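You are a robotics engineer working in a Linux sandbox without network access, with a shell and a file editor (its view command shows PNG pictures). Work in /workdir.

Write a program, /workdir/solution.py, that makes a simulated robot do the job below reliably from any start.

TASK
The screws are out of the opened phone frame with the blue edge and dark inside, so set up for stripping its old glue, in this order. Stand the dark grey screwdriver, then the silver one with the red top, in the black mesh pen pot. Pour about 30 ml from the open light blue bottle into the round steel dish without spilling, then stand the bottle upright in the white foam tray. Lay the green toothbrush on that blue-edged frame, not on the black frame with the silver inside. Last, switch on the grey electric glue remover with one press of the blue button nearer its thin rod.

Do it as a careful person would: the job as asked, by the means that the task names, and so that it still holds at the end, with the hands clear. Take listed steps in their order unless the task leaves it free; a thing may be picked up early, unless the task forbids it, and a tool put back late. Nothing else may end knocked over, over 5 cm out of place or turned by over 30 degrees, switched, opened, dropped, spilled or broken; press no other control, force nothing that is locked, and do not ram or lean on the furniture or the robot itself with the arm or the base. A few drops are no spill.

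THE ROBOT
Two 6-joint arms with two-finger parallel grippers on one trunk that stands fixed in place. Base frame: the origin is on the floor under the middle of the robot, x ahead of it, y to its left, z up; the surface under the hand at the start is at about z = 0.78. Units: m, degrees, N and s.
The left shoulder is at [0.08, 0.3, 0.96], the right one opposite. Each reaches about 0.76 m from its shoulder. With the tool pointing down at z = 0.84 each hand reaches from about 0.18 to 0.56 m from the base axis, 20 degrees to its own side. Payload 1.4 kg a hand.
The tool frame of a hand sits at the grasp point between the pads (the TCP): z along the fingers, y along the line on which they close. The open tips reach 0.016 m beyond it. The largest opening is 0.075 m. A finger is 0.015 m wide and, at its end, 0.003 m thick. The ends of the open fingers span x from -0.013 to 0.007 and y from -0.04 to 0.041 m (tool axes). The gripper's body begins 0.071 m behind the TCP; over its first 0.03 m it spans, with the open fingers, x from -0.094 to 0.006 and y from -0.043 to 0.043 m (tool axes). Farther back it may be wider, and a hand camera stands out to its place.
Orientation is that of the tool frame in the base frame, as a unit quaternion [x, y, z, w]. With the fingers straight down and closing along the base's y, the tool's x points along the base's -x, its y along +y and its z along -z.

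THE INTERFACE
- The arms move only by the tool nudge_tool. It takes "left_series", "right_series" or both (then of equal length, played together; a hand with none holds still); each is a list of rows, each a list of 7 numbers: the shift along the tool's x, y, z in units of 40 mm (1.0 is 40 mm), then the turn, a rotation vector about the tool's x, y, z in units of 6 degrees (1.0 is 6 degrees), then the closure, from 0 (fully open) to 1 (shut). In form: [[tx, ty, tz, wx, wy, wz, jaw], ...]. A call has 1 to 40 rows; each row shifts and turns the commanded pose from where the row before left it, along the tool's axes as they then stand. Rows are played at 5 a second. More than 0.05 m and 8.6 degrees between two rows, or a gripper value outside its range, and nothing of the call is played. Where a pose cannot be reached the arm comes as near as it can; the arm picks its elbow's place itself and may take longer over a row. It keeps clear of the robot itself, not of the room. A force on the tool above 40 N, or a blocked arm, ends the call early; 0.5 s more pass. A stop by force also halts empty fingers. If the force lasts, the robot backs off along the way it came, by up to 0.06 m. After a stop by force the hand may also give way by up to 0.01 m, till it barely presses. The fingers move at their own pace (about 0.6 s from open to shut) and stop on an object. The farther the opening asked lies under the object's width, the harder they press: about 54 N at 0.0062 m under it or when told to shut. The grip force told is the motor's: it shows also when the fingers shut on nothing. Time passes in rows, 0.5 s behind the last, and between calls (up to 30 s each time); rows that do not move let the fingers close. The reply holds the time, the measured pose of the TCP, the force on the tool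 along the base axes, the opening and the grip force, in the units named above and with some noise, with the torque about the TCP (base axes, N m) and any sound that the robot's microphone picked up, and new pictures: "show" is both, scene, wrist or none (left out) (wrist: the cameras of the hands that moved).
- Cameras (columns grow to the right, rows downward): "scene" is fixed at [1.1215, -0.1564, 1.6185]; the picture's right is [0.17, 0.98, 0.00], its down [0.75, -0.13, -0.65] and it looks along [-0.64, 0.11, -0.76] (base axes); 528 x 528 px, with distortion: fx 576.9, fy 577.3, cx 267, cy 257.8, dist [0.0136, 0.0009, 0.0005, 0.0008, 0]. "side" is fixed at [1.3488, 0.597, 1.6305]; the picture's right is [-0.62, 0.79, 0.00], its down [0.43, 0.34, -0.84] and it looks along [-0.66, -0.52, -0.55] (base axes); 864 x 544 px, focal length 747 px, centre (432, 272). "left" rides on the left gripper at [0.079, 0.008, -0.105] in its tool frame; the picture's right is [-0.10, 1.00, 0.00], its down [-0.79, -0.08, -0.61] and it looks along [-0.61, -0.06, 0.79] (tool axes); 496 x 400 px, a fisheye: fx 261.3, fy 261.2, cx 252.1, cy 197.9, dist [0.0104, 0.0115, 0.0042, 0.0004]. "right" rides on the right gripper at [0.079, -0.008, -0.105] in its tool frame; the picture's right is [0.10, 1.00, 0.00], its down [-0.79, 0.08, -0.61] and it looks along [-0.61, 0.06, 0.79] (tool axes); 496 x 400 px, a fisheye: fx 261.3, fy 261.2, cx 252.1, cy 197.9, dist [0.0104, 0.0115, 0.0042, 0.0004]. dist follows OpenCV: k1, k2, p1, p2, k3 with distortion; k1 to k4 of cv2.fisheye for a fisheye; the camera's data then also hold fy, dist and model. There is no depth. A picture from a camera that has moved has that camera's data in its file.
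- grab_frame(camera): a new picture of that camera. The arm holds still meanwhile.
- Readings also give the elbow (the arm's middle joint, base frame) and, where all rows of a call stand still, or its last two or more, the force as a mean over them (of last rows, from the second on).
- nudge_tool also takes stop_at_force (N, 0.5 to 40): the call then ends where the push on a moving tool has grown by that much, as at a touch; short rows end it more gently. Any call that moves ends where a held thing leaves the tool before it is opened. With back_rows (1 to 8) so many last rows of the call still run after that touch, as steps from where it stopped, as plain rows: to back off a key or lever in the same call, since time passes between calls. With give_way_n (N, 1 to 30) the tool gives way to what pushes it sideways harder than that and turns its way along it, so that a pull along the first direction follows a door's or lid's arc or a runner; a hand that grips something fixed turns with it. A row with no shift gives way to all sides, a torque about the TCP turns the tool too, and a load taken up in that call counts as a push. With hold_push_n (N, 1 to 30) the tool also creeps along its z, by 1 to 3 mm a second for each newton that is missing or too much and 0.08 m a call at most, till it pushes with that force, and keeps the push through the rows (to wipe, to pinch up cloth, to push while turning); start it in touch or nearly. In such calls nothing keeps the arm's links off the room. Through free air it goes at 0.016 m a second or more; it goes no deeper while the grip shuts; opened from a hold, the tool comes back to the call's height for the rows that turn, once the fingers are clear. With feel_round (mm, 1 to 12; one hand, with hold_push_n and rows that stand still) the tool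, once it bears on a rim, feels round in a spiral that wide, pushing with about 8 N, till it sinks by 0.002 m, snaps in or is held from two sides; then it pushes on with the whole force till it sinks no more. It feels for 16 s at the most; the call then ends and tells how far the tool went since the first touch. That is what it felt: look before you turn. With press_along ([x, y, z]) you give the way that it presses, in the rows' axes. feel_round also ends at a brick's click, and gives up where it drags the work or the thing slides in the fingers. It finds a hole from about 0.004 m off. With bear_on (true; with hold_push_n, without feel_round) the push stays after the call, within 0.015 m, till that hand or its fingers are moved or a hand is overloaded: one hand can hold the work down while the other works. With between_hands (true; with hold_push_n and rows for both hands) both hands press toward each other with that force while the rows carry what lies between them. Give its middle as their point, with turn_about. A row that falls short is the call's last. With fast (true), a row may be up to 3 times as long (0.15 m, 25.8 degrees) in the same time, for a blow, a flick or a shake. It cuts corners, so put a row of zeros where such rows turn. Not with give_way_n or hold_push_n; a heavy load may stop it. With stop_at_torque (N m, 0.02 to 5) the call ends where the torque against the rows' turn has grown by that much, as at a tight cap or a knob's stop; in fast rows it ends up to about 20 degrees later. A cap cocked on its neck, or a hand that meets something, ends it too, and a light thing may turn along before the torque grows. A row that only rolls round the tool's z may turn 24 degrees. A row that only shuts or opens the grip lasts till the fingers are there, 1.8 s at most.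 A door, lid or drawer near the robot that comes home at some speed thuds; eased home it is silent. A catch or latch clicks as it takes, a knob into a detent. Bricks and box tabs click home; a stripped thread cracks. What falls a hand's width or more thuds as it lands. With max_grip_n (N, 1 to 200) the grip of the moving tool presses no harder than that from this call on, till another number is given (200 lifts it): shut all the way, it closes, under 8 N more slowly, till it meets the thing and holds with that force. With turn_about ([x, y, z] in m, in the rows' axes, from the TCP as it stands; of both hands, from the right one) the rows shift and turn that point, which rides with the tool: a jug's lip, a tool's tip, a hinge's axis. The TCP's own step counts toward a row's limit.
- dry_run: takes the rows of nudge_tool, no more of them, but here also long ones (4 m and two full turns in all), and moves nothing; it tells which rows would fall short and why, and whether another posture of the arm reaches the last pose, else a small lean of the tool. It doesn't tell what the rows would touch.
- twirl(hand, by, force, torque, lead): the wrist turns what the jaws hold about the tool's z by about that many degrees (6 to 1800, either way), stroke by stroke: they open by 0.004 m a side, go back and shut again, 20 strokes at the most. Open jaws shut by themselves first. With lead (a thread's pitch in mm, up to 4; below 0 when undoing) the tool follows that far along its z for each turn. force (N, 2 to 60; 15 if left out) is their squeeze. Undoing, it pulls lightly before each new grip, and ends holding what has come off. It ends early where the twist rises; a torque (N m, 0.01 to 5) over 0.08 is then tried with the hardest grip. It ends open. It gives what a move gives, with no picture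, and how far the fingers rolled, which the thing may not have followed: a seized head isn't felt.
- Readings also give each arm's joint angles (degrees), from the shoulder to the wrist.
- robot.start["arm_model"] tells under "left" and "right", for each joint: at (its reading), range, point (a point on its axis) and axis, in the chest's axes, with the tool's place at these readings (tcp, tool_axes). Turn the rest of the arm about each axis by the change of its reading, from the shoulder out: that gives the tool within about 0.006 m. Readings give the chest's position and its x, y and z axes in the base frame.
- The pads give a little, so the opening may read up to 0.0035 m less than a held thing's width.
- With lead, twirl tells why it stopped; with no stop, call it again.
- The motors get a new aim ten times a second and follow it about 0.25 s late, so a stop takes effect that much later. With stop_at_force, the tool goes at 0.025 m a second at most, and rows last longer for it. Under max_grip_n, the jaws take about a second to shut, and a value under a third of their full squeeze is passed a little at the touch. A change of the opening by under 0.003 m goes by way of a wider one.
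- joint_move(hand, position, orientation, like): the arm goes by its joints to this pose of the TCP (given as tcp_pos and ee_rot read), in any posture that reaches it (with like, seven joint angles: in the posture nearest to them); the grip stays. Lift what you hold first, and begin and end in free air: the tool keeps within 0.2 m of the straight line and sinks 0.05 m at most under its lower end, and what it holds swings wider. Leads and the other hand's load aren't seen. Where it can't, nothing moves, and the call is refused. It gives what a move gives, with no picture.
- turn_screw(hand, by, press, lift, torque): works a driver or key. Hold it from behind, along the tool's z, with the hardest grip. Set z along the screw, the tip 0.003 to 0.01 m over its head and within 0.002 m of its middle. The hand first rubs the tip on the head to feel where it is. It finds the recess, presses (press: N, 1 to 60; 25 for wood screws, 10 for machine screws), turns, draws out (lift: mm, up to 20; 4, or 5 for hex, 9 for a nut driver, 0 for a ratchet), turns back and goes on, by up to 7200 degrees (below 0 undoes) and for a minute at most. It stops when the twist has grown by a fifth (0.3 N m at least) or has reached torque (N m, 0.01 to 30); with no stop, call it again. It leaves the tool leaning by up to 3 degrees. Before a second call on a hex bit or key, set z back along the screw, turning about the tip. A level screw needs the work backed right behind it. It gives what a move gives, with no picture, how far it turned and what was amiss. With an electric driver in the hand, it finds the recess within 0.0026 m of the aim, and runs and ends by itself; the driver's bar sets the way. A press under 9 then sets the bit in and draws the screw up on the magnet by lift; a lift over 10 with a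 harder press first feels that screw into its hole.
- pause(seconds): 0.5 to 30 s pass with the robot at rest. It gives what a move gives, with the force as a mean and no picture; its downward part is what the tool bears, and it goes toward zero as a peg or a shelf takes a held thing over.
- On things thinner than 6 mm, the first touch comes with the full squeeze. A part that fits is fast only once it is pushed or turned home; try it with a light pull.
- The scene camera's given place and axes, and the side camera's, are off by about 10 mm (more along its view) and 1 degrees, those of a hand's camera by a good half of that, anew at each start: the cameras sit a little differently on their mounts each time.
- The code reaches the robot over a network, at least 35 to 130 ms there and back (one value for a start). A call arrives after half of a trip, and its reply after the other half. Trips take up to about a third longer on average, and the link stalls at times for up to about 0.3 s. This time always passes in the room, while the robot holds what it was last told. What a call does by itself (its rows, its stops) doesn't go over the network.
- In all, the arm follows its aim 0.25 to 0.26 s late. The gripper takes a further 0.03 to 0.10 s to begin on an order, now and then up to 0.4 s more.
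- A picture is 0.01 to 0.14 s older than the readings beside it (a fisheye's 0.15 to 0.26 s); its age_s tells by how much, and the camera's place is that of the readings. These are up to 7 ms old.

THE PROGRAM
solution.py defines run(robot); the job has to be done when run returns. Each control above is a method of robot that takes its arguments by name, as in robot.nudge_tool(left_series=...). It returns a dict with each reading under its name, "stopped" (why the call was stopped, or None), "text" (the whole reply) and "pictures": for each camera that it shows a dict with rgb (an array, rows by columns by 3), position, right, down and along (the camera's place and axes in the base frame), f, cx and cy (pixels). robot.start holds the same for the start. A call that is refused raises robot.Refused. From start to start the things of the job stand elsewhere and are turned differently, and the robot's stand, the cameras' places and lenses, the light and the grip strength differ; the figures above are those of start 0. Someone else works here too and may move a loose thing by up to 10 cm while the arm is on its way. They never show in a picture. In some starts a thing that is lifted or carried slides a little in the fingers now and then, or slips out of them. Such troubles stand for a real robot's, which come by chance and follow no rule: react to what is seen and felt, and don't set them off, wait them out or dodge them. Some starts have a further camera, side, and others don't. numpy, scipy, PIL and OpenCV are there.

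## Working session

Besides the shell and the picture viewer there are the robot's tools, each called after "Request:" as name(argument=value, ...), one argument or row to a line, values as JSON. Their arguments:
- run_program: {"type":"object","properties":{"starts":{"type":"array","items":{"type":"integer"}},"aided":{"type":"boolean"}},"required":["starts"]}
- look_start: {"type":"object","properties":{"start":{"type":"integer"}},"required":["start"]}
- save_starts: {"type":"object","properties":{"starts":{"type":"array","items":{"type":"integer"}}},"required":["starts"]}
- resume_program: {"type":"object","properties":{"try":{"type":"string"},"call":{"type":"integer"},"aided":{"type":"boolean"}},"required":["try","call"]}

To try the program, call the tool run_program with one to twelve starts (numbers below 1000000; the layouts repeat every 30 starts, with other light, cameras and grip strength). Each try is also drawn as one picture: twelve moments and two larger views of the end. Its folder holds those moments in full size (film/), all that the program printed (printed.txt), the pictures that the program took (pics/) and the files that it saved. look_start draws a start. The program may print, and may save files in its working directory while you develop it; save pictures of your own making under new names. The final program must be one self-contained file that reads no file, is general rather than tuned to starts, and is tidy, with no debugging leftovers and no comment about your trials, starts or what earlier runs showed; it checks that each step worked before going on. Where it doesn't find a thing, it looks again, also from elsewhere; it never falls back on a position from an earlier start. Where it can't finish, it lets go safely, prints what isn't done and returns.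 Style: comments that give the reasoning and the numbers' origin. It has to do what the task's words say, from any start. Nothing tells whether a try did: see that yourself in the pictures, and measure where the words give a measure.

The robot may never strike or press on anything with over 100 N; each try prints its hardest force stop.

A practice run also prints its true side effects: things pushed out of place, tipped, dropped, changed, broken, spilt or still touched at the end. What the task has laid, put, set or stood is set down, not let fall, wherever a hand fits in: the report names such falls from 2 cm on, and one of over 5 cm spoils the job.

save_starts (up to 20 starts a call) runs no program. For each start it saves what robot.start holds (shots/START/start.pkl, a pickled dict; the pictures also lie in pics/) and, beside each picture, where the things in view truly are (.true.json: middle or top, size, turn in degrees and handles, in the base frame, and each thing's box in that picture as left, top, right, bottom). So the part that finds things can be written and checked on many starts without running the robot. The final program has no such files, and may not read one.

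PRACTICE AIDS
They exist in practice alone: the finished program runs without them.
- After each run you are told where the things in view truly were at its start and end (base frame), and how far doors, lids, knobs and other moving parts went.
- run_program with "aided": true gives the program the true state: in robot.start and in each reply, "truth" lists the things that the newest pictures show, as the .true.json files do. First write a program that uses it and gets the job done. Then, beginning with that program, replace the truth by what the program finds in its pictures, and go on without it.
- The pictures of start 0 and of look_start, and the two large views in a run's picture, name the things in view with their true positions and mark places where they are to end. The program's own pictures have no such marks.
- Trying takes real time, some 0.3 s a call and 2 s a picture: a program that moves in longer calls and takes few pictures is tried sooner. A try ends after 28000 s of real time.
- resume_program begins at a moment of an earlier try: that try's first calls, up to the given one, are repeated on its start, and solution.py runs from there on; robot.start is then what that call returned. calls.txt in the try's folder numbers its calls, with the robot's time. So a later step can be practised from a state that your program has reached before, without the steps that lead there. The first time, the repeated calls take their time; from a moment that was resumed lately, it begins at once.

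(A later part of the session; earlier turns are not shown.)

Request:
run_program(
  starts=[29,26,15,22,27,19,9,2],
  aided=true,
)

```text
start 29: the program ran to its end; ended at 611 s after 303 calls; force stops 0; side effects: none; picture: runs/027_start29/film.png
truly, at the start (base frame, m): grey precision screwdriver middle [0.395, 0.214, 0.787], turned 125.0 degrees; pen pot middle [0.48, 0.07, 0.829], turned -90.0 degrees; silver precision screwdriver middle [0.486, 0.312, 0.786], turned -148.0 degrees; alcohol bottle middle [0.613, -0.204, 0.841], turned 7.0 degrees; steel screw dish middle [0.64, -0.12, 0.792], turned -90.0 degrees; foam screen tray top [0.72, -0.27, 0.784], turned -90.0 degrees; cleaning toothbrush middle [0.528, 0.218, 0.786], turned -56.0 degrees; blue phone frame middle [0.448, -0.08, 0.786], turned -123.0 degrees; glue remover power button middle [0.454, -0.171, 0.807], slid to -0.0 (shut 0.0, open 0.002); black phone frame middle [0.433, -0.344, 0.784], turned -90.0 degrees; glue remover speed button middle [0.413, -0.173, 0.807], slid to -0.0 (shut 0.0, open 0.002); contact cleaner can middle [0.446, -0.447, 0.896], turned 154.0 degrees; electric glue remover middle [0.421, -0.173, 0.794], turned 3.0 degrees; peeled screen film middle [0.511, -0.263, 0.78], its own corners [[0.436, -0.217, 0.78], [0.428, -0.283, 0.78], [0.588, -0.315, 0.78], [0.591, -0.243, 0.781]], 100% lying open; grey screwdriver swivel top middle [0.429, 0.165, 0.789], turned to -0.0 degrees (shut 0.0, open 360.0); screen glue tube middle [0.517, 0.366, 0.79], turned -138.0 degrees
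truly, at the end (base frame, m): grey precision screwdriver middle [0.473, 0.066, 0.829], turned 172.0 degrees; pen pot middle [0.48, 0.07, 0.829], turned -90.0 degrees; silver precision screwdriver middle [0.484, 0.08, 0.837], turned 168.0 degrees; alcohol bottle middle [0.725, -0.239, 0.845], turned 55.0 degrees; steel screw dish middle [0.64, -0.12, 0.792], turned -90.0 degrees; foam screen tray top [0.72, -0.27, 0.784], turned -90.0 degrees; cleaning toothbrush middle [0.447, -0.079, 0.795], turned -28.0 degrees; blue phone frame middle [0.448, -0.08, 0.786], turned -123.0 degrees; glue remover power button middle [0.454, -0.171, 0.807], slid to -0.0 (shut 0.0, open 0.002); contact cleaner spray button middle [0.446, -0.447, 1.021], slid to -0.0 (shut 0.0, open 0.002); contact cleaner can middle [0.446, -0.447, 0.896], turned 154.0 degrees; glue remover speed button middle [0.413, -0.173, 0.807], slid to -0.0 (shut 0.0, open 0.002); black phone frame middle [0.433, -0.344, 0.784], turned -90.0 degrees; electric glue remover middle [0.421, -0.172, 0.794], turned 3.0 degrees; phone middle [0.445, 0.46, 0.784], turned -82.0 degrees; silver screwdriver swivel top middle [0.521, 0.072, 0.894], turned to -1.5 degrees (shut 0.0, open 360.0)
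truly, parts that move: glue remover power button slides from 0 (shut) to 2 (open) mm: -0 at the start, -0 to 1.5 on the way, -0 at the end; glue remover speed button slides from 0 (shut) to 2 (open) mm: -0 at the start, -0 to -0 on the way, -0 at the end; grey screwdriver swivel top turns from 0 (shut) to 360 (open) degrees: -0 at the start, -1.1 to 2 on the way, -1.1 at the end; glue remover rod turns from 0 (shut) to 360 (open) degrees: 0 at the start, 0 to 28044.3 on the way, 28044.3 at the end; contact cleaner spray button slides from 0 (shut) to 2 (open) mm: -0 at the start, -0 to -0 on the way, -0 at the end; screen heater dial turns from 0 (shut) to 180 (open) degrees: 0 at the start, 0 to 0 on the way, 0 at the end; silver screwdriver swivel top turns from 0 (shut) to 360 (open) degrees: -0 at the start, -2.6 to -0 on the way, -1.5 at the end; tweezers spring leg turns from 0 (shut) to 3 (open) degrees: -0 at the start, -0 to -0 on the way, -0 at the end
Done: get to know the bench
Done: find the things
Done: stand the dark grey screwdriver in the pen pot
Done: stand the silver screwdriver in the pen pot
The dish holds about 34 ml.
Done: pour 30 ml into the steel dish
Done: stand the bottle in the foam tray
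Done: lay the toothbrush on the blue-edged frame
Done: switch on the glue remover

start 26: the program ran to its end; ended at 777 s after 375 calls; force stops 0; side effects: none; picture: runs/027_start26/film.png
truly, at the start (base frame, m): grey precision screwdriver middle [0.395, 0.214, 0.787], turned 125.0 degrees; pen pot middle [0.48, 0.07, 0.829], turned -90.0 degrees; silver precision screwdriver middle [0.486, 0.312, 0.786], turned -148.0 degrees; alcohol bottle middle [0.627, -0.224, 0.841], turned 123.0 degrees; steel screw dish middle [0.64, -0.12, 0.792], turned -90.0 degrees; foam screen tray top [0.72, -0.27, 0.784], turned -90.0 degrees; cleaning toothbrush middle [0.528, 0.218, 0.786], turned -56.0 degrees; blue phone frame middle [0.448, -0.08, 0.786], turned -123.0 degrees; glue remover power button middle [0.454, -0.171, 0.807], slid to -0.0 (shut 0.0, open 0.002); black phone frame middle [0.433, -0.344, 0.784], turned -90.0 degrees; glue remover speed button middle [0.413, -0.173, 0.807], slid to -0.0 (shut 0.0, open 0.002); contact cleaner can middle [0.446, -0.447, 0.896], turned 154.0 degrees; electric glue remover middle [0.421, -0.173, 0.794], turned 3.0 degrees; peeled screen film middle [0.511, -0.263, 0.78], its own corners [[0.436, -0.217, 0.78], [0.428, -0.283, 0.78], [0.588, -0.315, 0.78], [0.591, -0.243, 0.781]], 100% lying open; screen glue tube middle [0.517, 0.366, 0.79], turned -138.0 degrees; grey screwdriver swivel top middle [0.429, 0.165, 0.789], turned to -0.0 degrees (shut 0.0, open 360.0)
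truly, at the end (base frame, m): grey precision screwdriver middle [0.474, 0.066, 0.829], turned 178.0 degrees; pen pot middle [0.481, 0.07, 0.829], turned -90.0 degrees; silver precision screwdriver middle [0.483, 0.081, 0.838], turned 174.0 degrees; alcohol bottle middle [0.717, -0.295, 0.845], turned 144.0 degrees; steel screw dish middle [0.64, -0.12, 0.792], turned -90.0 degrees; foam screen tray top [0.72, -0.27, 0.784], turned -90.0 degrees; cleaning toothbrush middle [0.448, -0.08, 0.795], turned -28.0 degrees; blue phone frame middle [0.448, -0.08, 0.786], turned -123.0 degrees; glue remover power button middle [0.454, -0.171, 0.807], slid to -0.0 (shut 0.0, open 0.002); contact cleaner spray button middle [0.446, -0.447, 1.021], slid to -0.0 (shut 0.0, open 0.002); contact cleaner can middle [0.446, -0.447, 0.896], turned 154.0 degrees; glue remover speed button middle [0.413, -0.173, 0.807], slid to -0.0 (shut 0.0, open 0.002); black phone frame middle [0.433, -0.344, 0.784], turned -90.0 degrees; electric glue remover middle [0.421, -0.172, 0.794], turned 3.0 degrees; silver screwdriver swivel top middle [0.521, 0.077, 0.895], turned to -4.2 degrees (shut 0.0, open 360.0); grey screwdriver swivel top middle [0.506, 0.065, 0.879], turned to -2.7 degrees (shut 0.0, open 360.0)
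truly, parts that move: glue remover power button slides from 0 (shut) to 2 (open) mm: -0 at the start, -0 to 1 on the way, -0 at the end; glue remover speed button slides from 0 (shut) to 2 (open) mm: -0 at the start, -0 to -0 on the way, -0 at the end; grey screwdriver swivel top turns from 0 (shut) to 360 (open) degrees: -0 at the start, -2.8 to 0.5 on the way, -2.7 at the end; contact cleaner spray button slides from 0 (shut) to 2 (open) mm: -0 at the start, -0 to -0 on the way, -0 at the end; glue remover rod turns from 0 (shut) to 360 (open) degrees: 0 at the start, 0 to 27876.5 on the way, 27876.5 at the end; screen heater dial turns from 0 (shut) to 180 (open) degrees: 0 at the start, 0 to 0 on the way, 0 at the end; silver screwdriver swivel top turns from 0 (shut) to 360 (open) degrees: -0 at the start, -4.5 to -0 on the way, -4.2 at the end; tweezers spring leg turns from 0 (shut) to 3 (open) degrees: -0 at the start, -0 to -0 on the way, -0 at the end
Done: get to know the bench
Done: find the things
Could not stand the dark grey screwdriver in the pen pot: the dark grey screwdriver is not to be seen at the pen pot.
Done: stand the dark grey screwdriver in the pen pot
Done: stand the silver screwdriver in the pen pot
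The dish holds about 35 ml.
Done: pour 30 ml into the steel dish
Done: stand the bottle in the foam tray
Done: lay the toothbrush on the blue-edged frame
Done: switch on the glue remover

start 15: the program ran to its end; ended at 1079 s after 477 calls; force stops 0; side effects: none; picture: runs/027_start15/film.png
truly, at the start (base frame, m): grey precision screwdriver middle [0.395, -0.163, 0.787], turned 80.0 degrees; pen pot middle [0.296, -0.272, 0.829], turned -20.0 degrees; silver precision screwdriver middle [0.528, -0.158, 0.786], turned 167.0 degrees; alcohol bottle middle [0.252, -0.626, 0.841], turned -44.0 degrees; steel screw dish middle [0.332, -0.573, 0.792], turned -135.0 degrees; foam screen tray top [0.283, -0.735, 0.784], turned -135.0 degrees; cleaning toothbrush middle [0.492, -0.255, 0.786], turned -101.0 degrees; blue phone frame middle [0.224, -0.406, 0.786], turned -169.0 degrees; work mat middle [0.225, -0.424, 0.781], turned -135.0 degrees; grey screwdriver swivel top middle [0.385, -0.222, 0.789], turned to -0.0 degrees (shut 0.0, open 360.0); electric glue remover middle [0.139, -0.449, 0.793], turned -42.0 degrees; glue remover rod middle [0.216, -0.517, 0.794], turned to 0.0 degrees (shut 0.0, open 360.0); tweezers spring leg middle [0.353, -0.489, 0.785], turned to -0.0 degrees (shut 0.0, open 3.0); steel tweezers middle [0.356, -0.488, 0.781], turned -164.0 degrees; orange rubber band middle [0.44, -0.409, 0.782]; orange rubber band middle [0.43, -0.437, 0.781]
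truly, at the end (base frame, m): grey precision screwdriver middle [0.289, -0.252, 0.829], turned 131.0 degrees; pen pot middle [0.295, -0.255, 0.829], turned -20.0 degrees; silver precision screwdriver middle [0.298, -0.244, 0.838], turned -25.0 degrees; alcohol bottle middle [0.263, -0.745, 0.845], turned -51.0 degrees; steel screw dish middle [0.332, -0.573, 0.792], turned -135.0 degrees; foam screen tray top [0.283, -0.735, 0.784], turned -135.0 degrees; cleaning toothbrush middle [0.491, -0.256, 0.786], turned -100.0 degrees; blue phone frame middle [0.223, -0.406, 0.786], turned -168.0 degrees; silver screwdriver swivel top middle [0.264, -0.229, 0.895], turned to 7.2 degrees (shut 0.0, open 360.0); grey screwdriver swivel top middle [0.31, -0.276, 0.879], turned to 3.1 degrees (shut 0.0, open 360.0); work mat middle [0.224, -0.424, 0.781], turned -135.0 degrees; electric glue remover middle [0.138, -0.449, 0.793], turned -42.0 degrees; glue remover rod middle [0.215, -0.517, 0.794], turned to 0.0 degrees (shut 0.0, open 360.0); tweezers spring leg middle [0.353, -0.489, 0.785], turned to -0.0 degrees (shut 0.0, open 3.0); orange rubber band middle [0.44, -0.409, 0.782]; steel tweezers middle [0.356, -0.488, 0.781], turned -164.0 degrees
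truly, parts that move: grey screwdriver swivel top turns from 0 (shut) to 360 (open) degrees: -0 at the start, -0 to 8.4 on the way, 3.1 at the end; glue remover rod turns from 0 (shut) to 360 (open) degrees: 0 at the start, 0 to 0 on the way, 0 at the end; tweezers spring leg turns from 0 (shut) to 3 (open) degrees: -0 at the start, -0 to -0 on the way, -0 at the end; screen heater dial turns from 0 (shut) to 180 (open) degrees: 0 at the start, 0 to 0 on the way, 0 at the end; silver screwdriver swivel top turns from 0 (shut) to 360 (open) degrees: -0 at the start, -5.4 to 8.4 on the way, 7.2 at the end; screen heater switch turns from -9 (shut) to 9 (open) degrees: -9 at the start, -9 to -9 on the way, -9 at the end; glue remover power button slides from 0 (shut) to 2 (open) mm: -0 at the start, -0 to -0 on the way, -0 at the end; glue remover speed button slides from 0 (shut) to 2 (open) mm: -0 at the start, -0 to -0 on the way, -0 at the end
Done: get to know the bench
Done: find the things
Done: stand the dark grey screwdriver in the pen pot
Could not stand the silver screwdriver in the pen pot: the silver screwdriver is not to be seen at the pen pot.
Done: stand the silver screwdriver in the pen pot
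Could not pour 30 ml into the steel dish: no hand can get a close view.
Could not pour 30 ml into the steel dish: no hand can get a close view.
Could not pour 30 ml into the steel dish: no hand can get a close view.
The dish holds about 33 ml.
Done: pour 30 ml into the steel dish
Done: stand the bottle in the foam tray
Could not lay the toothbrush on the blue-edged frame: no hand can take the green toothbrush to its place.
Could not lay the toothbrush on the blue-edged frame: no hand can take the green toothbrush to its place.
Could not lay the toothbrush on the blue-edged frame: no hand can take the green toothbrush to its place.
Could not lay the toothbrush on the blue-edged frame: no hand can take the green toothbrush to its place.
Could not lay the toothbrush on the blue-edged frame: no hand can take the green toothbrush to its place.
Not done: lay the toothbrush on the blue-edged frame
Not done: switch on the glue remover

start 22: the program ran to its end; ended at 944 s after 461 calls; force stops 0; side effects: none; picture: runs/027_start22/film.png
truly, at the start (base frame, m): grey precision screwdriver middle [0.395, 0.214, 0.787], turned 125.0 degrees; pen pot middle [0.407, 0.106, 0.829], turned -88.0 degrees; silver precision screwdriver middle [0.486, 0.312, 0.786], turned -148.0 degrees; alcohol bottle middle [0.621, -0.259, 0.841], turned -56.0 degrees; steel screw dish middle [0.64, -0.12, 0.792], turned -90.0 degrees; foam screen tray top [0.72, -0.27, 0.784], turned -90.0 degrees; cleaning toothbrush middle [0.528, 0.218, 0.786], turned -56.0 degrees; blue phone frame middle [0.448, -0.08, 0.786], turned -123.0 degrees; glue remover power button middle [0.454, -0.171, 0.807], slid to -0.0 (shut 0.0, open 0.002); black phone frame middle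 [0.433, -0.344, 0.784], turned -90.0 degrees; glue remover speed button middle [0.413, -0.173, 0.807], slid to -0.0 (shut 0.0, open 0.002); contact cleaner can middle [0.446, -0.447, 0.896], turned 154.0 degrees; peeled screen film middle [0.511, -0.263, 0.78], its own corners [[0.436, -0.217, 0.78], [0.428, -0.283, 0.78], [0.588, -0.315, 0.78], [0.591, -0.243, 0.781]], 100% lying open; electric glue remover middle [0.421, -0.173, 0.794], turned 3.0 degrees; grey screwdriver swivel top middle [0.429, 0.165, 0.789], turned to -0.0 degrees (shut 0.0, open 360.0); screen glue tube middle [0.517, 0.366, 0.79], turned -138.0 degrees
truly, at the end (base frame, m): grey precision screwdriver middle [0.411, 0.107, 0.832], turned -172.0 degrees; pen pot middle [0.408, 0.106, 0.829], turned -88.0 degrees; silver precision screwdriver middle [0.41, 0.095, 0.842], turned -127.0 degrees; alcohol bottle middle [0.724, -0.244, 0.845], turned -34.0 degrees; steel screw dish middle [0.64, -0.12, 0.792], turned -90.0 degrees; foam screen tray top [0.72, -0.27, 0.784], turned -90.0 degrees; cleaning toothbrush middle [0.446, -0.082, 0.795], turned -29.0 degrees; blue phone frame middle [0.448, -0.08, 0.786], turned -123.0 degrees; glue remover power button middle [0.454, -0.171, 0.807], slid to -0.0 (shut 0.0, open 0.002); contact cleaner spray button middle [0.446, -0.447, 1.021], slid to -0.0 (shut 0.0, open 0.002); contact cleaner can middle [0.446, -0.447, 0.896], turned 154.0 degrees; silver screwdriver swivel top middle [0.427, 0.118, 0.905], turned to -6.1 degrees (shut 0.0, open 360.0); grey screwdriver swivel top middle [0.437, 0.111, 0.886], turned to -13.5 degrees (shut 0.0, open 360.0); glue remover speed button middle [0.413, -0.173, 0.807], slid to -0.0 (shut 0.0, open 0.002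); black phone frame middle [0.433, -0.344, 0.784], turned -90.0 degrees; electric glue remover middle [0.421, -0.172, 0.794], turned 3.0 degrees
truly, parts that move: glue remover power button slides from 0 (shut) to 2 (open) mm: -0 at the start, -0 to 1.1 on the way, -0 at the end; glue remover speed button slides from 0 (shut) to 2 (open) mm: -0 at the start, -0 to -0 on the way, -0 at the end; grey screwdriver swivel top turns from 0 (shut) to 360 (open) degrees: -0 at the start, -17.3 to -0 on the way, -13.5 at the end; glue remover rod turns from 0 (shut) to 360 (open) degrees: 0 at the start, 0 to 24609.3 on the way, 24609.3 at the end; contact cleaner spray button slides from 0 (shut) to 2 (open) mm: -0 at the start, -0 to -0 on the way, -0 at the end; tweezers spring leg turns from 0 (shut) to 3 (open) degrees: -0 at the start, -0 to -0 on the way, -0 at the end; screen heater dial turns from 0 (shut) to 180 (open) degrees: 0 at the start, 0 to 0 on the way, 0 at the end; silver screwdriver swivel top turns from 0 (shut) to 360 (open) degrees: -0 at the start, -6.5 to -0 on the way, -6.1 at the end
Done: get to know the bench
Done: find the things
Done: stand the dark grey screwdriver in the pen pot
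Done: stand the silver screwdriver in the pen pot
The dish holds about 29 ml.
Done: pour 30 ml into the steel dish
Done: stand the bottle in the foam tray
Done: lay the toothbrush on the blue-edged frame
Done: switch on the glue remover

start 27: the program ran to its end; ended at 3266 s after 1655 calls; force stops 0; side effects: screw dish was pushed out of place; alcohol is still touched; picture: runs/027_start27/film.png
truly, at the start (base frame, m): grey precision screwdriver middle [0.399, 0.187, 0.787], turned -20.0 degrees; pen pot middle [0.48, 0.07, 0.829], turned -90.0 degrees; silver precision screwdriver middle [0.486, 0.312, 0.786], turned -148.0 degrees; alcohol bottle middle [0.634, -0.262, 0.841], turned 97.0 degrees; steel screw dish middle [0.64, -0.12, 0.792], turned -90.0 degrees; foam screen tray top [0.72, -0.27, 0.784], turned -90.0 degrees; cleaning toothbrush middle [0.528, 0.218, 0.786], turned -56.0 degrees; blue phone frame middle [0.448, -0.08, 0.786], turned -123.0 degrees; glue remover power button middle [0.454, -0.171, 0.807], slid to -0.0 (shut 0.0, open 0.002); black phone frame middle [0.433, -0.344, 0.784], turned -90.0 degrees; grey screwdriver swivel top middle [0.343, 0.207, 0.788], turned to -0.3 degrees (shut 0.0, open 360.0); glue remover speed button middle [0.413, -0.173, 0.807], slid to -0.0 (shut 0.0, open 0.002); contact cleaner can middle [0.446, -0.447, 0.896], turned 154.0 degrees; electric glue remover middle [0.421, -0.173, 0.794], turned 3.0 degrees; peeled screen film middle [0.511, -0.263, 0.78], its own corners [[0.436, -0.217, 0.78], [0.428, -0.283, 0.78], [0.588, -0.315, 0.78], [0.591, -0.243, 0.781]], 100% lying open; screen glue tube middle [0.517, 0.366, 0.79], turned -138.0 degrees
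truly, at the end (base frame, m): grey precision screwdriver middle [0.489, 0.076, 0.832], turned -155.0 degrees; pen pot middle [0.481, 0.07, 0.829], turned -90.0 degrees; silver precision screwdriver middle [0.477, 0.065, 0.837], turned 140.0 degrees; alcohol bottle middle [0.423, 0.248, 0.843], turned -106.0 degrees; steel screw dish middle [0.639, -0.062, 0.792], turned -88.0 degrees; foam screen tray top [0.715, -0.265, 0.784], turned -88.0 degrees; cleaning toothbrush middle [0.528, 0.218, 0.786], turned -56.0 degrees; blue phone frame middle [0.448, -0.08, 0.786], turned -123.0 degrees; glue remover power button middle [0.435, -0.172, 0.807], slid to -0.0 (shut 0.0, open 0.002); flex tab middle [0.512, 0.32, 0.78], turned -90.0 degrees; grey screwdriver swivel top middle [0.512, 0.087, 0.886], turned to 1.9 degrees (shut 0.0, open 360.0); screen glue tube middle [0.515, 0.367, 0.79], turned -139.0 degrees; SIM card middle [0.584, 0.203, 0.781], turned -90.0 degrees; charging board middle [0.6, 0.234, 0.782], turned -90.0 degrees; dirty cleaning rag middle [0.588, 0.293, 0.782], its own corners [[0.6, 0.381, 0.78], [0.516, 0.245, 0.78], [0.544, 0.227, 0.783], [0.625, 0.362, 0.781]], 71% lying open; silver screwdriver swivel top middle [0.507, 0.039, 0.893], turned to -1.6 degrees (shut 0.0, open 360.0)
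truly, parts that move: glue remover power button slides from 0 (shut) to 2 (open) mm: -0 at the start, -0 to -0 on the way, -0 at the end; grey screwdriver swivel top turns from 0 (shut) to 360 (open) degrees: -0.3 at the start, -0.3 to 1.9 on the way, 1.9 at the end; glue remover speed button slides from 0 (shut) to 2 (open) mm: -0 at the start, -0 to -0 on the way, -0 at the end; glue remover rod turns from 0 (shut) to 360 (open) degrees: 0 at the start, 0 to 39.3 on the way, 39.3 at the end; contact cleaner spray button slides from 0 (shut) to 2 (open) mm: -0 at the start, -0 to -0 on the way, -0 at the end; screen heater switch turns from -9 (shut) to 9 (open) degrees: -9 at the start, -9 to -9 on the way, -9 at the end; screen heater dial turns from 0 (shut) to 180 (open) degrees: 0 at the start, 0 to 0 on the way, 0 at the end; silver screwdriver swivel top turns from 0 (shut) to 360 (open) degrees: -0 at the start, -2 to -0 on the way, -1.6 at the end
Done: get to know the bench
Done: find the things
Done: stand the dark grey screwdriver in the pen pot
Could not stand the silver screwdriver in the pen pot: the left arm did not finish its move (stopped in row 1 (left hand): the held thing left the tool; the commanded pose is now the measured one).
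Done: stand the silver screwdriver in the pen pot
Could not pour 30 ml into the steel dish: the bottle gives no more than 30 ml.
Could not pour 30 ml into the steel dish: the bottle gives no more than 30 ml.
Could not pour 30 ml into the steel dish: the right arm did not finish its move (held back).
Could not pour 30 ml into the steel dish: the bottle gives no more than 30 ml.
Could not pour 30 ml into the steel dish: the inside of the dish cannot be seen.
Could not clear the hands: the light blue bottle met something on its way down.
Could not clear the hands: the light blue bottle met something on its way down.
Could not clear the hands: the light blue bottle met something on its way down.
Could not clear the hands: the right arm did not finish its move (held back).
Could not clear the hands: the right arm did not finish its move (held back).
Not done: pour 30 ml into the steel dish
Not done: stand the bottle in the foam tray
Not done: lay the toothbrush on the blue-edged frame
Not done: switch on the glue remover

start 19: the program ran to its end; ended at 830 s after 338 calls; force stops 0; side effects: none; picture: runs/027_start19/film.png
truly, at the start (base frame, m): grey precision screwdriver middle [0.389, 0.153, 0.787], turned 16.0 degrees; pen pot middle [0.412, 0.072, 0.829], turned 5.0 degrees; silver precision screwdriver middle [0.486, 0.312, 0.786], turned -148.0 degrees; alcohol bottle middle [0.633, -0.207, 0.841], turned -107.0 degrees; steel screw dish middle [0.64, -0.12, 0.792], turned -90.0 degrees; foam screen tray top [0.72, -0.27, 0.784], turned -90.0 degrees; cleaning toothbrush middle [0.528, 0.218, 0.786], turned -56.0 degrees; blue phone frame middle [0.448, -0.08, 0.786], turned -123.0 degrees; glue remover power button middle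 [0.454, -0.171, 0.807], slid to -0.0 (shut 0.0, open 0.002); black phone frame middle [0.433, -0.344, 0.784], turned -90.0 degrees; glue remover speed button middle [0.413, -0.173, 0.807], slid to -0.0 (shut 0.0, open 0.002); contact cleaner can middle [0.446, -0.447, 0.896], turned 154.0 degrees; electric glue remover middle [0.421, -0.173, 0.794], turned 3.0 degrees; peeled screen film middle [0.511, -0.263, 0.78], its own corners [[0.436, -0.217, 0.78], [0.428, -0.283, 0.78], [0.588, -0.315, 0.78], [0.591, -0.243, 0.781]], 100% lying open; screen glue tube middle [0.517, 0.366, 0.79], turned -138.0 degrees; silver screwdriver swivel top middle [0.544, 0.347, 0.789], turned to -0.0 degrees (shut 0.0, open 360.0)
truly, at the end (base frame, m): grey precision screwdriver middle [0.408, 0.067, 0.829], turned -145.0 degrees; pen pot middle [0.412, 0.073, 0.829], turned 5.0 degrees; silver precision screwdriver middle [0.406, 0.086, 0.838], turned -151.0 degrees; alcohol bottle middle [0.721, -0.244, 0.845], turned -59.0 degrees; steel screw dish middle [0.64, -0.12, 0.792], turned -90.0 degrees; foam screen tray top [0.72, -0.27, 0.784], turned -90.0 degrees; cleaning toothbrush middle [0.528, 0.218, 0.786], turned -56.0 degrees; blue phone frame middle [0.448, -0.08, 0.786], turned -123.0 degrees; glue remover power button middle [0.454, -0.171, 0.807], slid to -0.0 (shut 0.0, open 0.002); contact cleaner spray button middle [0.446, -0.447, 1.021], slid to -0.0 (shut 0.0, open 0.002); contact cleaner can middle [0.446, -0.447, 0.896], turned 154.0 degrees; silver screwdriver swivel top middle [0.438, 0.104, 0.896], turned to -5.2 degrees (shut 0.0, open 360.0); grey screwdriver swivel top middle [0.435, 0.086, 0.879], turned to -14.3 degrees (shut 0.0, open 360.0); glue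 remover speed button middle [0.413, -0.173, 0.807], slid to -0.0 (shut 0.0, open 0.002); black phone frame middle [0.433, -0.344, 0.784], turned -90.0 degrees; electric glue remover middle [0.421, -0.173, 0.794], turned 3.0 degrees
truly, parts that move: glue remover power button slides from 0 (shut) to 2 (open) mm: -0 at the start, -0 to -0 on the way, -0 at the end; glue remover speed button slides from 0 (shut) to 2 (open) mm: -0 at the start, -0 to -0 on the way, -0 at the end; silver screwdriver swivel top turns from 0 (shut) to 360 (open) degrees: -0 at the start, -5.3 to -0 on the way, -5.2 at the end; glue remover rod turns from 0 (shut) to 360 (open) degrees: 0 at the start, 0 to 0 on the way, 0 at the end; contact cleaner spray button slides from 0 (shut) to 2 (open) mm: -0 at the start, -0 to -0 on the way, -0 at the end; grey screwdriver swivel top turns from 0 (shut) to 360 (open) degrees: -0 at the start, -14.4 to -0 on the way, -14.3 at the end; screen heater dial turns from 0 (shut) to 180 (open) degrees: 0 at the start, 0 to 0 on the way, 0 at the end; screen heater switch turns from -9 (shut) to 9 (open) degrees: -9 at the start, -9 to -9 on the way, -9 at the end
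Done: get to know the bench
Done: find the things
Could not stand the dark grey screwdriver in the pen pot: the dark grey screwdriver is no longer where it was.
Done: stand the dark grey screwdriver in the pen pot
Done: stand the silver screwdriver in the pen pot
The dish holds about 31 ml.
Done: pour 30 ml into the steel dish
Done: stand the bottle in the foam tray
Could not lay the toothbrush on the blue-edged frame: no hand can take the green toothbrush to its place.
Could not lay the toothbrush on the blue-edged frame: no hand can take the green toothbrush to its place.
Could not lay the toothbrush on the blue-edged frame: no hand can take the green toothbrush to its place.
Could not lay the toothbrush on the blue-edged frame: no hand can take the green toothbrush to its place.
Could not lay the toothbrush on the blue-edged frame: no hand can take the green toothbrush to its place.
Not done: lay the toothbrush on the blue-edged frame
Not done: switch on the glue remover

start 9: the program ran to its end; ended at 686 s after 335 calls; force stops 0; side effects: none; picture: runs/027_start9/film.png
truly, at the start (base frame, m): grey precision screwdriver middle [0.395, 0.214, 0.787], turned 125.0 degrees; pen pot middle [0.458, 0.067, 0.829], turned 65.0 degrees; silver precision screwdriver middle [0.486, 0.312, 0.786], turned -148.0 degrees; alcohol bottle middle [0.589, -0.369, 0.841], turned -174.0 degrees; steel screw dish middle [0.601, -0.137, 0.792], turned -91.0 degrees; foam screen tray top [0.72, -0.27, 0.784], turned -90.0 degrees; cleaning toothbrush middle [0.528, 0.218, 0.786], turned -56.0 degrees; blue phone frame middle [0.448, -0.08, 0.786], turned -123.0 degrees; glue remover power button middle [0.454, -0.171, 0.807], slid to -0.0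 (shut 0.0, open 0.002); black phone frame middle [0.433, -0.344, 0.784], turned -90.0 degrees; contact cleaner can middle [0.446, -0.447, 0.896], turned 154.0 degrees; glue remover speed button middle [0.413, -0.173, 0.807], slid to -0.0 (shut 0.0, open 0.002); peeled screen film middle [0.511, -0.263, 0.78], its own corners [[0.436, -0.217, 0.78], [0.428, -0.283, 0.78], [0.588, -0.315, 0.78], [0.591, -0.243, 0.781]], 100% lying open; electric glue remover middle [0.421, -0.172, 0.794], turned 3.0 degrees; screen glue tube middle [0.517, 0.366, 0.79], turned -138.0 degrees; grey screwdriver swivel top middle [0.429, 0.165, 0.789], turned to -0.0 degrees (shut 0.0, open 360.0)
truly, at the end (base frame, m): grey precision screwdriver middle [0.454, 0.069, 0.829], turned -174.0 degrees; pen pot middle [0.461, 0.067, 0.829], turned 63.0 degrees; silver precision screwdriver middle [0.464, 0.055, 0.838], turned -171.0 degrees; alcohol bottle middle [0.717, -0.284, 0.845], turned -166.0 degrees; steel screw dish middle [0.601, -0.137, 0.792], turned -91.0 degrees; foam screen tray top [0.72, -0.27, 0.784], turned -90.0 degrees; cleaning toothbrush middle [0.445, -0.079, 0.795], turned -33.0 degrees; blue phone frame middle [0.448, -0.08, 0.786], turned -123.0 degrees; glue remover power button middle [0.454, -0.171, 0.807], slid to -0.0 (shut 0.0, open 0.002); contact cleaner spray button middle [0.446, -0.447, 1.021], slid to -0.0 (shut 0.0, open 0.002); contact cleaner can middle [0.446, -0.447, 0.896], turned 154.0 degrees; glue remover speed button middle [0.413, -0.173, 0.807], slid to -0.0 (shut 0.0, open 0.002); black phone frame middle [0.433, -0.344, 0.784], turned -90.0 degrees; electric glue remover middle [0.421, -0.172, 0.794], turned 3.0 degrees; grey screwdriver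 swivel top middle [0.486, 0.072, 0.879], turned to -0.8 degrees (shut 0.0, open 360.0); peeled screen film middle [0.511, -0.263, 0.78], its own corners [[0.436, -0.217, 0.78], [0.428, -0.283, 0.78], [0.588, -0.315, 0.78], [0.591, -0.243, 0.781]], 100% lying open
truly, parts that move: glue remover power button slides from 0 (shut) to 2 (open) mm: -0 at the start, -0 to 1.2 on the way, -0 at the end; glue remover speed button slides from 0 (shut) to 2 (open) mm: -0 at the start, -0 to -0 on the way, -0 at the end; grey screwdriver swivel top turns from 0 (shut) to 360 (open) degrees: -0 at the start, -0.8 to 0.6 on the way, -0.8 at the end; contact cleaner spray button slides from 0 (shut) to 2 (open) mm: -0 at the start, -0 to -0 on the way, -0 at the end; screen heater dial turns from 0 (shut) to 180 (open) degrees: 0 at the start, 0 to 0 on the way, 0 at the end; silver screwdriver swivel top turns from 0 (shut) to 360 (open) degrees: -0 at the start, -2.5 to -0 on the way, -1.9 at the end; glue remover rod turns from 0 (shut) to 360 (open) degrees: -0.1 at the start, -0.1 to 26135.9 on the way, 26135.9 at the end; tweezers spring leg turns from 0 (shut) to 3 (open) degrees: -0 at the start, -0 to -0 on the way, -0 at the end
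Done: get to know the bench
Done: find the things
Done: stand the dark grey screwdriver in the pen pot
Done: stand the silver screwdriver in the pen pot
Could not pour 30 ml into the steel dish: the light blue bottle is no longer where it was.
The dish holds about 34 ml.
Done: pour 30 ml into the steel dish
Done: stand the bottle in the foam tray
Done: lay the toothbrush on the blue-edged frame
Done: switch on the glue remover

start 2: the program ran to its end; ended at 636 s after 303 calls; force stops 0; side effects: none; picture: runs/027_start2/film.png
truly, at the start (base frame, m): grey precision screwdriver middle [0.395, 0.214, 0.787], turned 125.0 degrees; pen pot middle [0.47, 0.071, 0.829], turned -109.0 degrees; silver precision screwdriver middle [0.486, 0.312, 0.786], turned -148.0 degrees; alcohol bottle middle [0.64, -0.262, 0.841], turned -87.0 degrees; steel screw dish middle [0.64, -0.12, 0.792], turned -90.0 degrees; foam screen tray top [0.72, -0.27, 0.784], turned -90.0 degrees; cleaning toothbrush middle [0.528, 0.218, 0.786], turned -56.0 degrees; blue phone frame middle [0.448, -0.08, 0.786], turned -123.0 degrees; glue remover power button middle [0.454, -0.171, 0.807], slid to -0.0 (shut 0.0, open 0.002); black phone frame middle [0.433, -0.344, 0.784], turned -90.0 degrees; glue remover speed button middle [0.413, -0.173, 0.807], slid to -0.0 (shut 0.0, open 0.002); contact cleaner can middle [0.446, -0.447, 0.896], turned 154.0 degrees; electric glue remover middle [0.421, -0.173, 0.794], turned 3.0 degrees; peeled screen film middle [0.511, -0.263, 0.78], its own corners [[0.436, -0.217, 0.78], [0.428, -0.283, 0.78], [0.588, -0.315, 0.78], [0.591, -0.243, 0.781]], 100% lying open; screen glue tube middle [0.517, 0.366, 0.79], turned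 -138.0 degrees; grey screwdriver swivel top middle [0.429, 0.165, 0.789], turned to -0.0 degrees (shut 0.0, open 360.0)
truly, at the end (base frame, m): grey precision screwdriver middle [0.472, 0.079, 0.83], turned 128.0 degrees; pen pot middle [0.472, 0.07, 0.829], turned -110.0 degrees; silver precision screwdriver middle [0.466, 0.063, 0.838], turned 132.0 degrees; alcohol bottle middle [0.725, -0.291, 0.845], turned -148.0 degrees; steel screw dish middle [0.64, -0.12, 0.792], turned -90.0 degrees; foam screen tray top [0.72, -0.27, 0.784], turned -90.0 degrees; cleaning toothbrush middle [0.446, -0.081, 0.795], turned -27.0 degrees; blue phone frame middle [0.448, -0.08, 0.786], turned -123.0 degrees; glue remover power button middle [0.454, -0.171, 0.807], slid to -0.0 (shut 0.0, open 0.002); contact cleaner spray button middle [0.446, -0.447, 1.021], slid to -0.0 (shut 0.0, open 0.002); contact cleaner can middle [0.446, -0.447, 0.896], turned 154.0 degrees; glue remover speed button middle [0.413, -0.173, 0.807], slid to -0.0 (shut 0.0, open 0.002); electric glue remover middle [0.421, -0.172, 0.794], turned 3.0 degrees; black phone frame middle [0.433, -0.344, 0.784], turned -90.0 degrees; peeled screen film middle [0.511, -0.263, 0.78], its own corners [[0.436, -0.217, 0.78], [0.428, -0.283, 0.78], [0.588, -0.315, 0.78], [0.591, -0.243, 0.781]], 100% lying open; phone middle [0.445, 0.46, 0.784], turned -82.0 degrees
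truly, parts that move: glue remover power button slides from 0 (shut) to 2 (open) mm: -0 at the start, -0 to 1.2 on the way, -0 at the end; glue remover speed button slides from 0 (shut) to 2 (open) mm: -0 at the start, -0 to -0 on the way, -0 at the end; grey screwdriver swivel top turns from 0 (shut) to 360 (open) degrees: -0 at the start, -0.3 to 0.7 on the way, 0.7 at the end; glue remover rod turns from 0 (shut) to 360 (open) degrees: 0 at the start, 0 to 25523.4 on the way, 25523.4 at the end; contact cleaner spray button slides from 0 (shut) to 2 (open) mm: -0 at the start, -0 to -0 on the way, -0 at the end; screen heater dial turns from 0 (shut) to 180 (open) degrees: 0 at the start, 0 to 0 on the way, 0 at the end; tweezers spring leg turns from 0 (shut) to 3 (open) degrees: -0 at the start, -0 to -0 on the way, -0 at the end; silver screwdriver swivel top turns from 0 (shut) to 360 (open) degrees: -0 at the start, -1.9 to -0 on the way, -1.1 at the end
Done: get to know the bench
Done: find the things
Could not stand the dark grey screwdriver in the pen pot: the dark grey screwdriver is not to be seen at the pen pot.
Done: stand the dark grey screwdriver in the pen pot
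Done: stand the silver screwdriver in the pen pot
The dish holds about 32 ml.
Done: pour 30 ml into the steel dish
Done: stand the bottle in the foam tray
Done: lay the toothbrush on the blue-edged frame
Done: switch on the glue remover
```

```bash
cd /workdir; wc -l src/*.py; ls runs | tail -20
```

```text
   202 src/a_geometry.py
   355 src/b_survey.py
   347 src/c_motion.py
   269 src/d_sight.py
    87 src/e_gauge.py
   137 src/f_cell.py
   162 src/g_ways.py
   322 src/h_hands.py
   257 src/i_job.py
    26 src/z_cal.py
    81 src/z_dev.py
     1 src/z_full.py
    14 src/z_p15.py
     7 src/z_res.py
  2267 total
025_start3
025_start4
025_start7
025_start8
026_start21
026_start22
026_start24
026_start25
026_start26
026_start27
026_start28
026_start29
027_start15
027_start19
027_start2
027_start22
027_start26
027_start27
027_start29
027_start9
```

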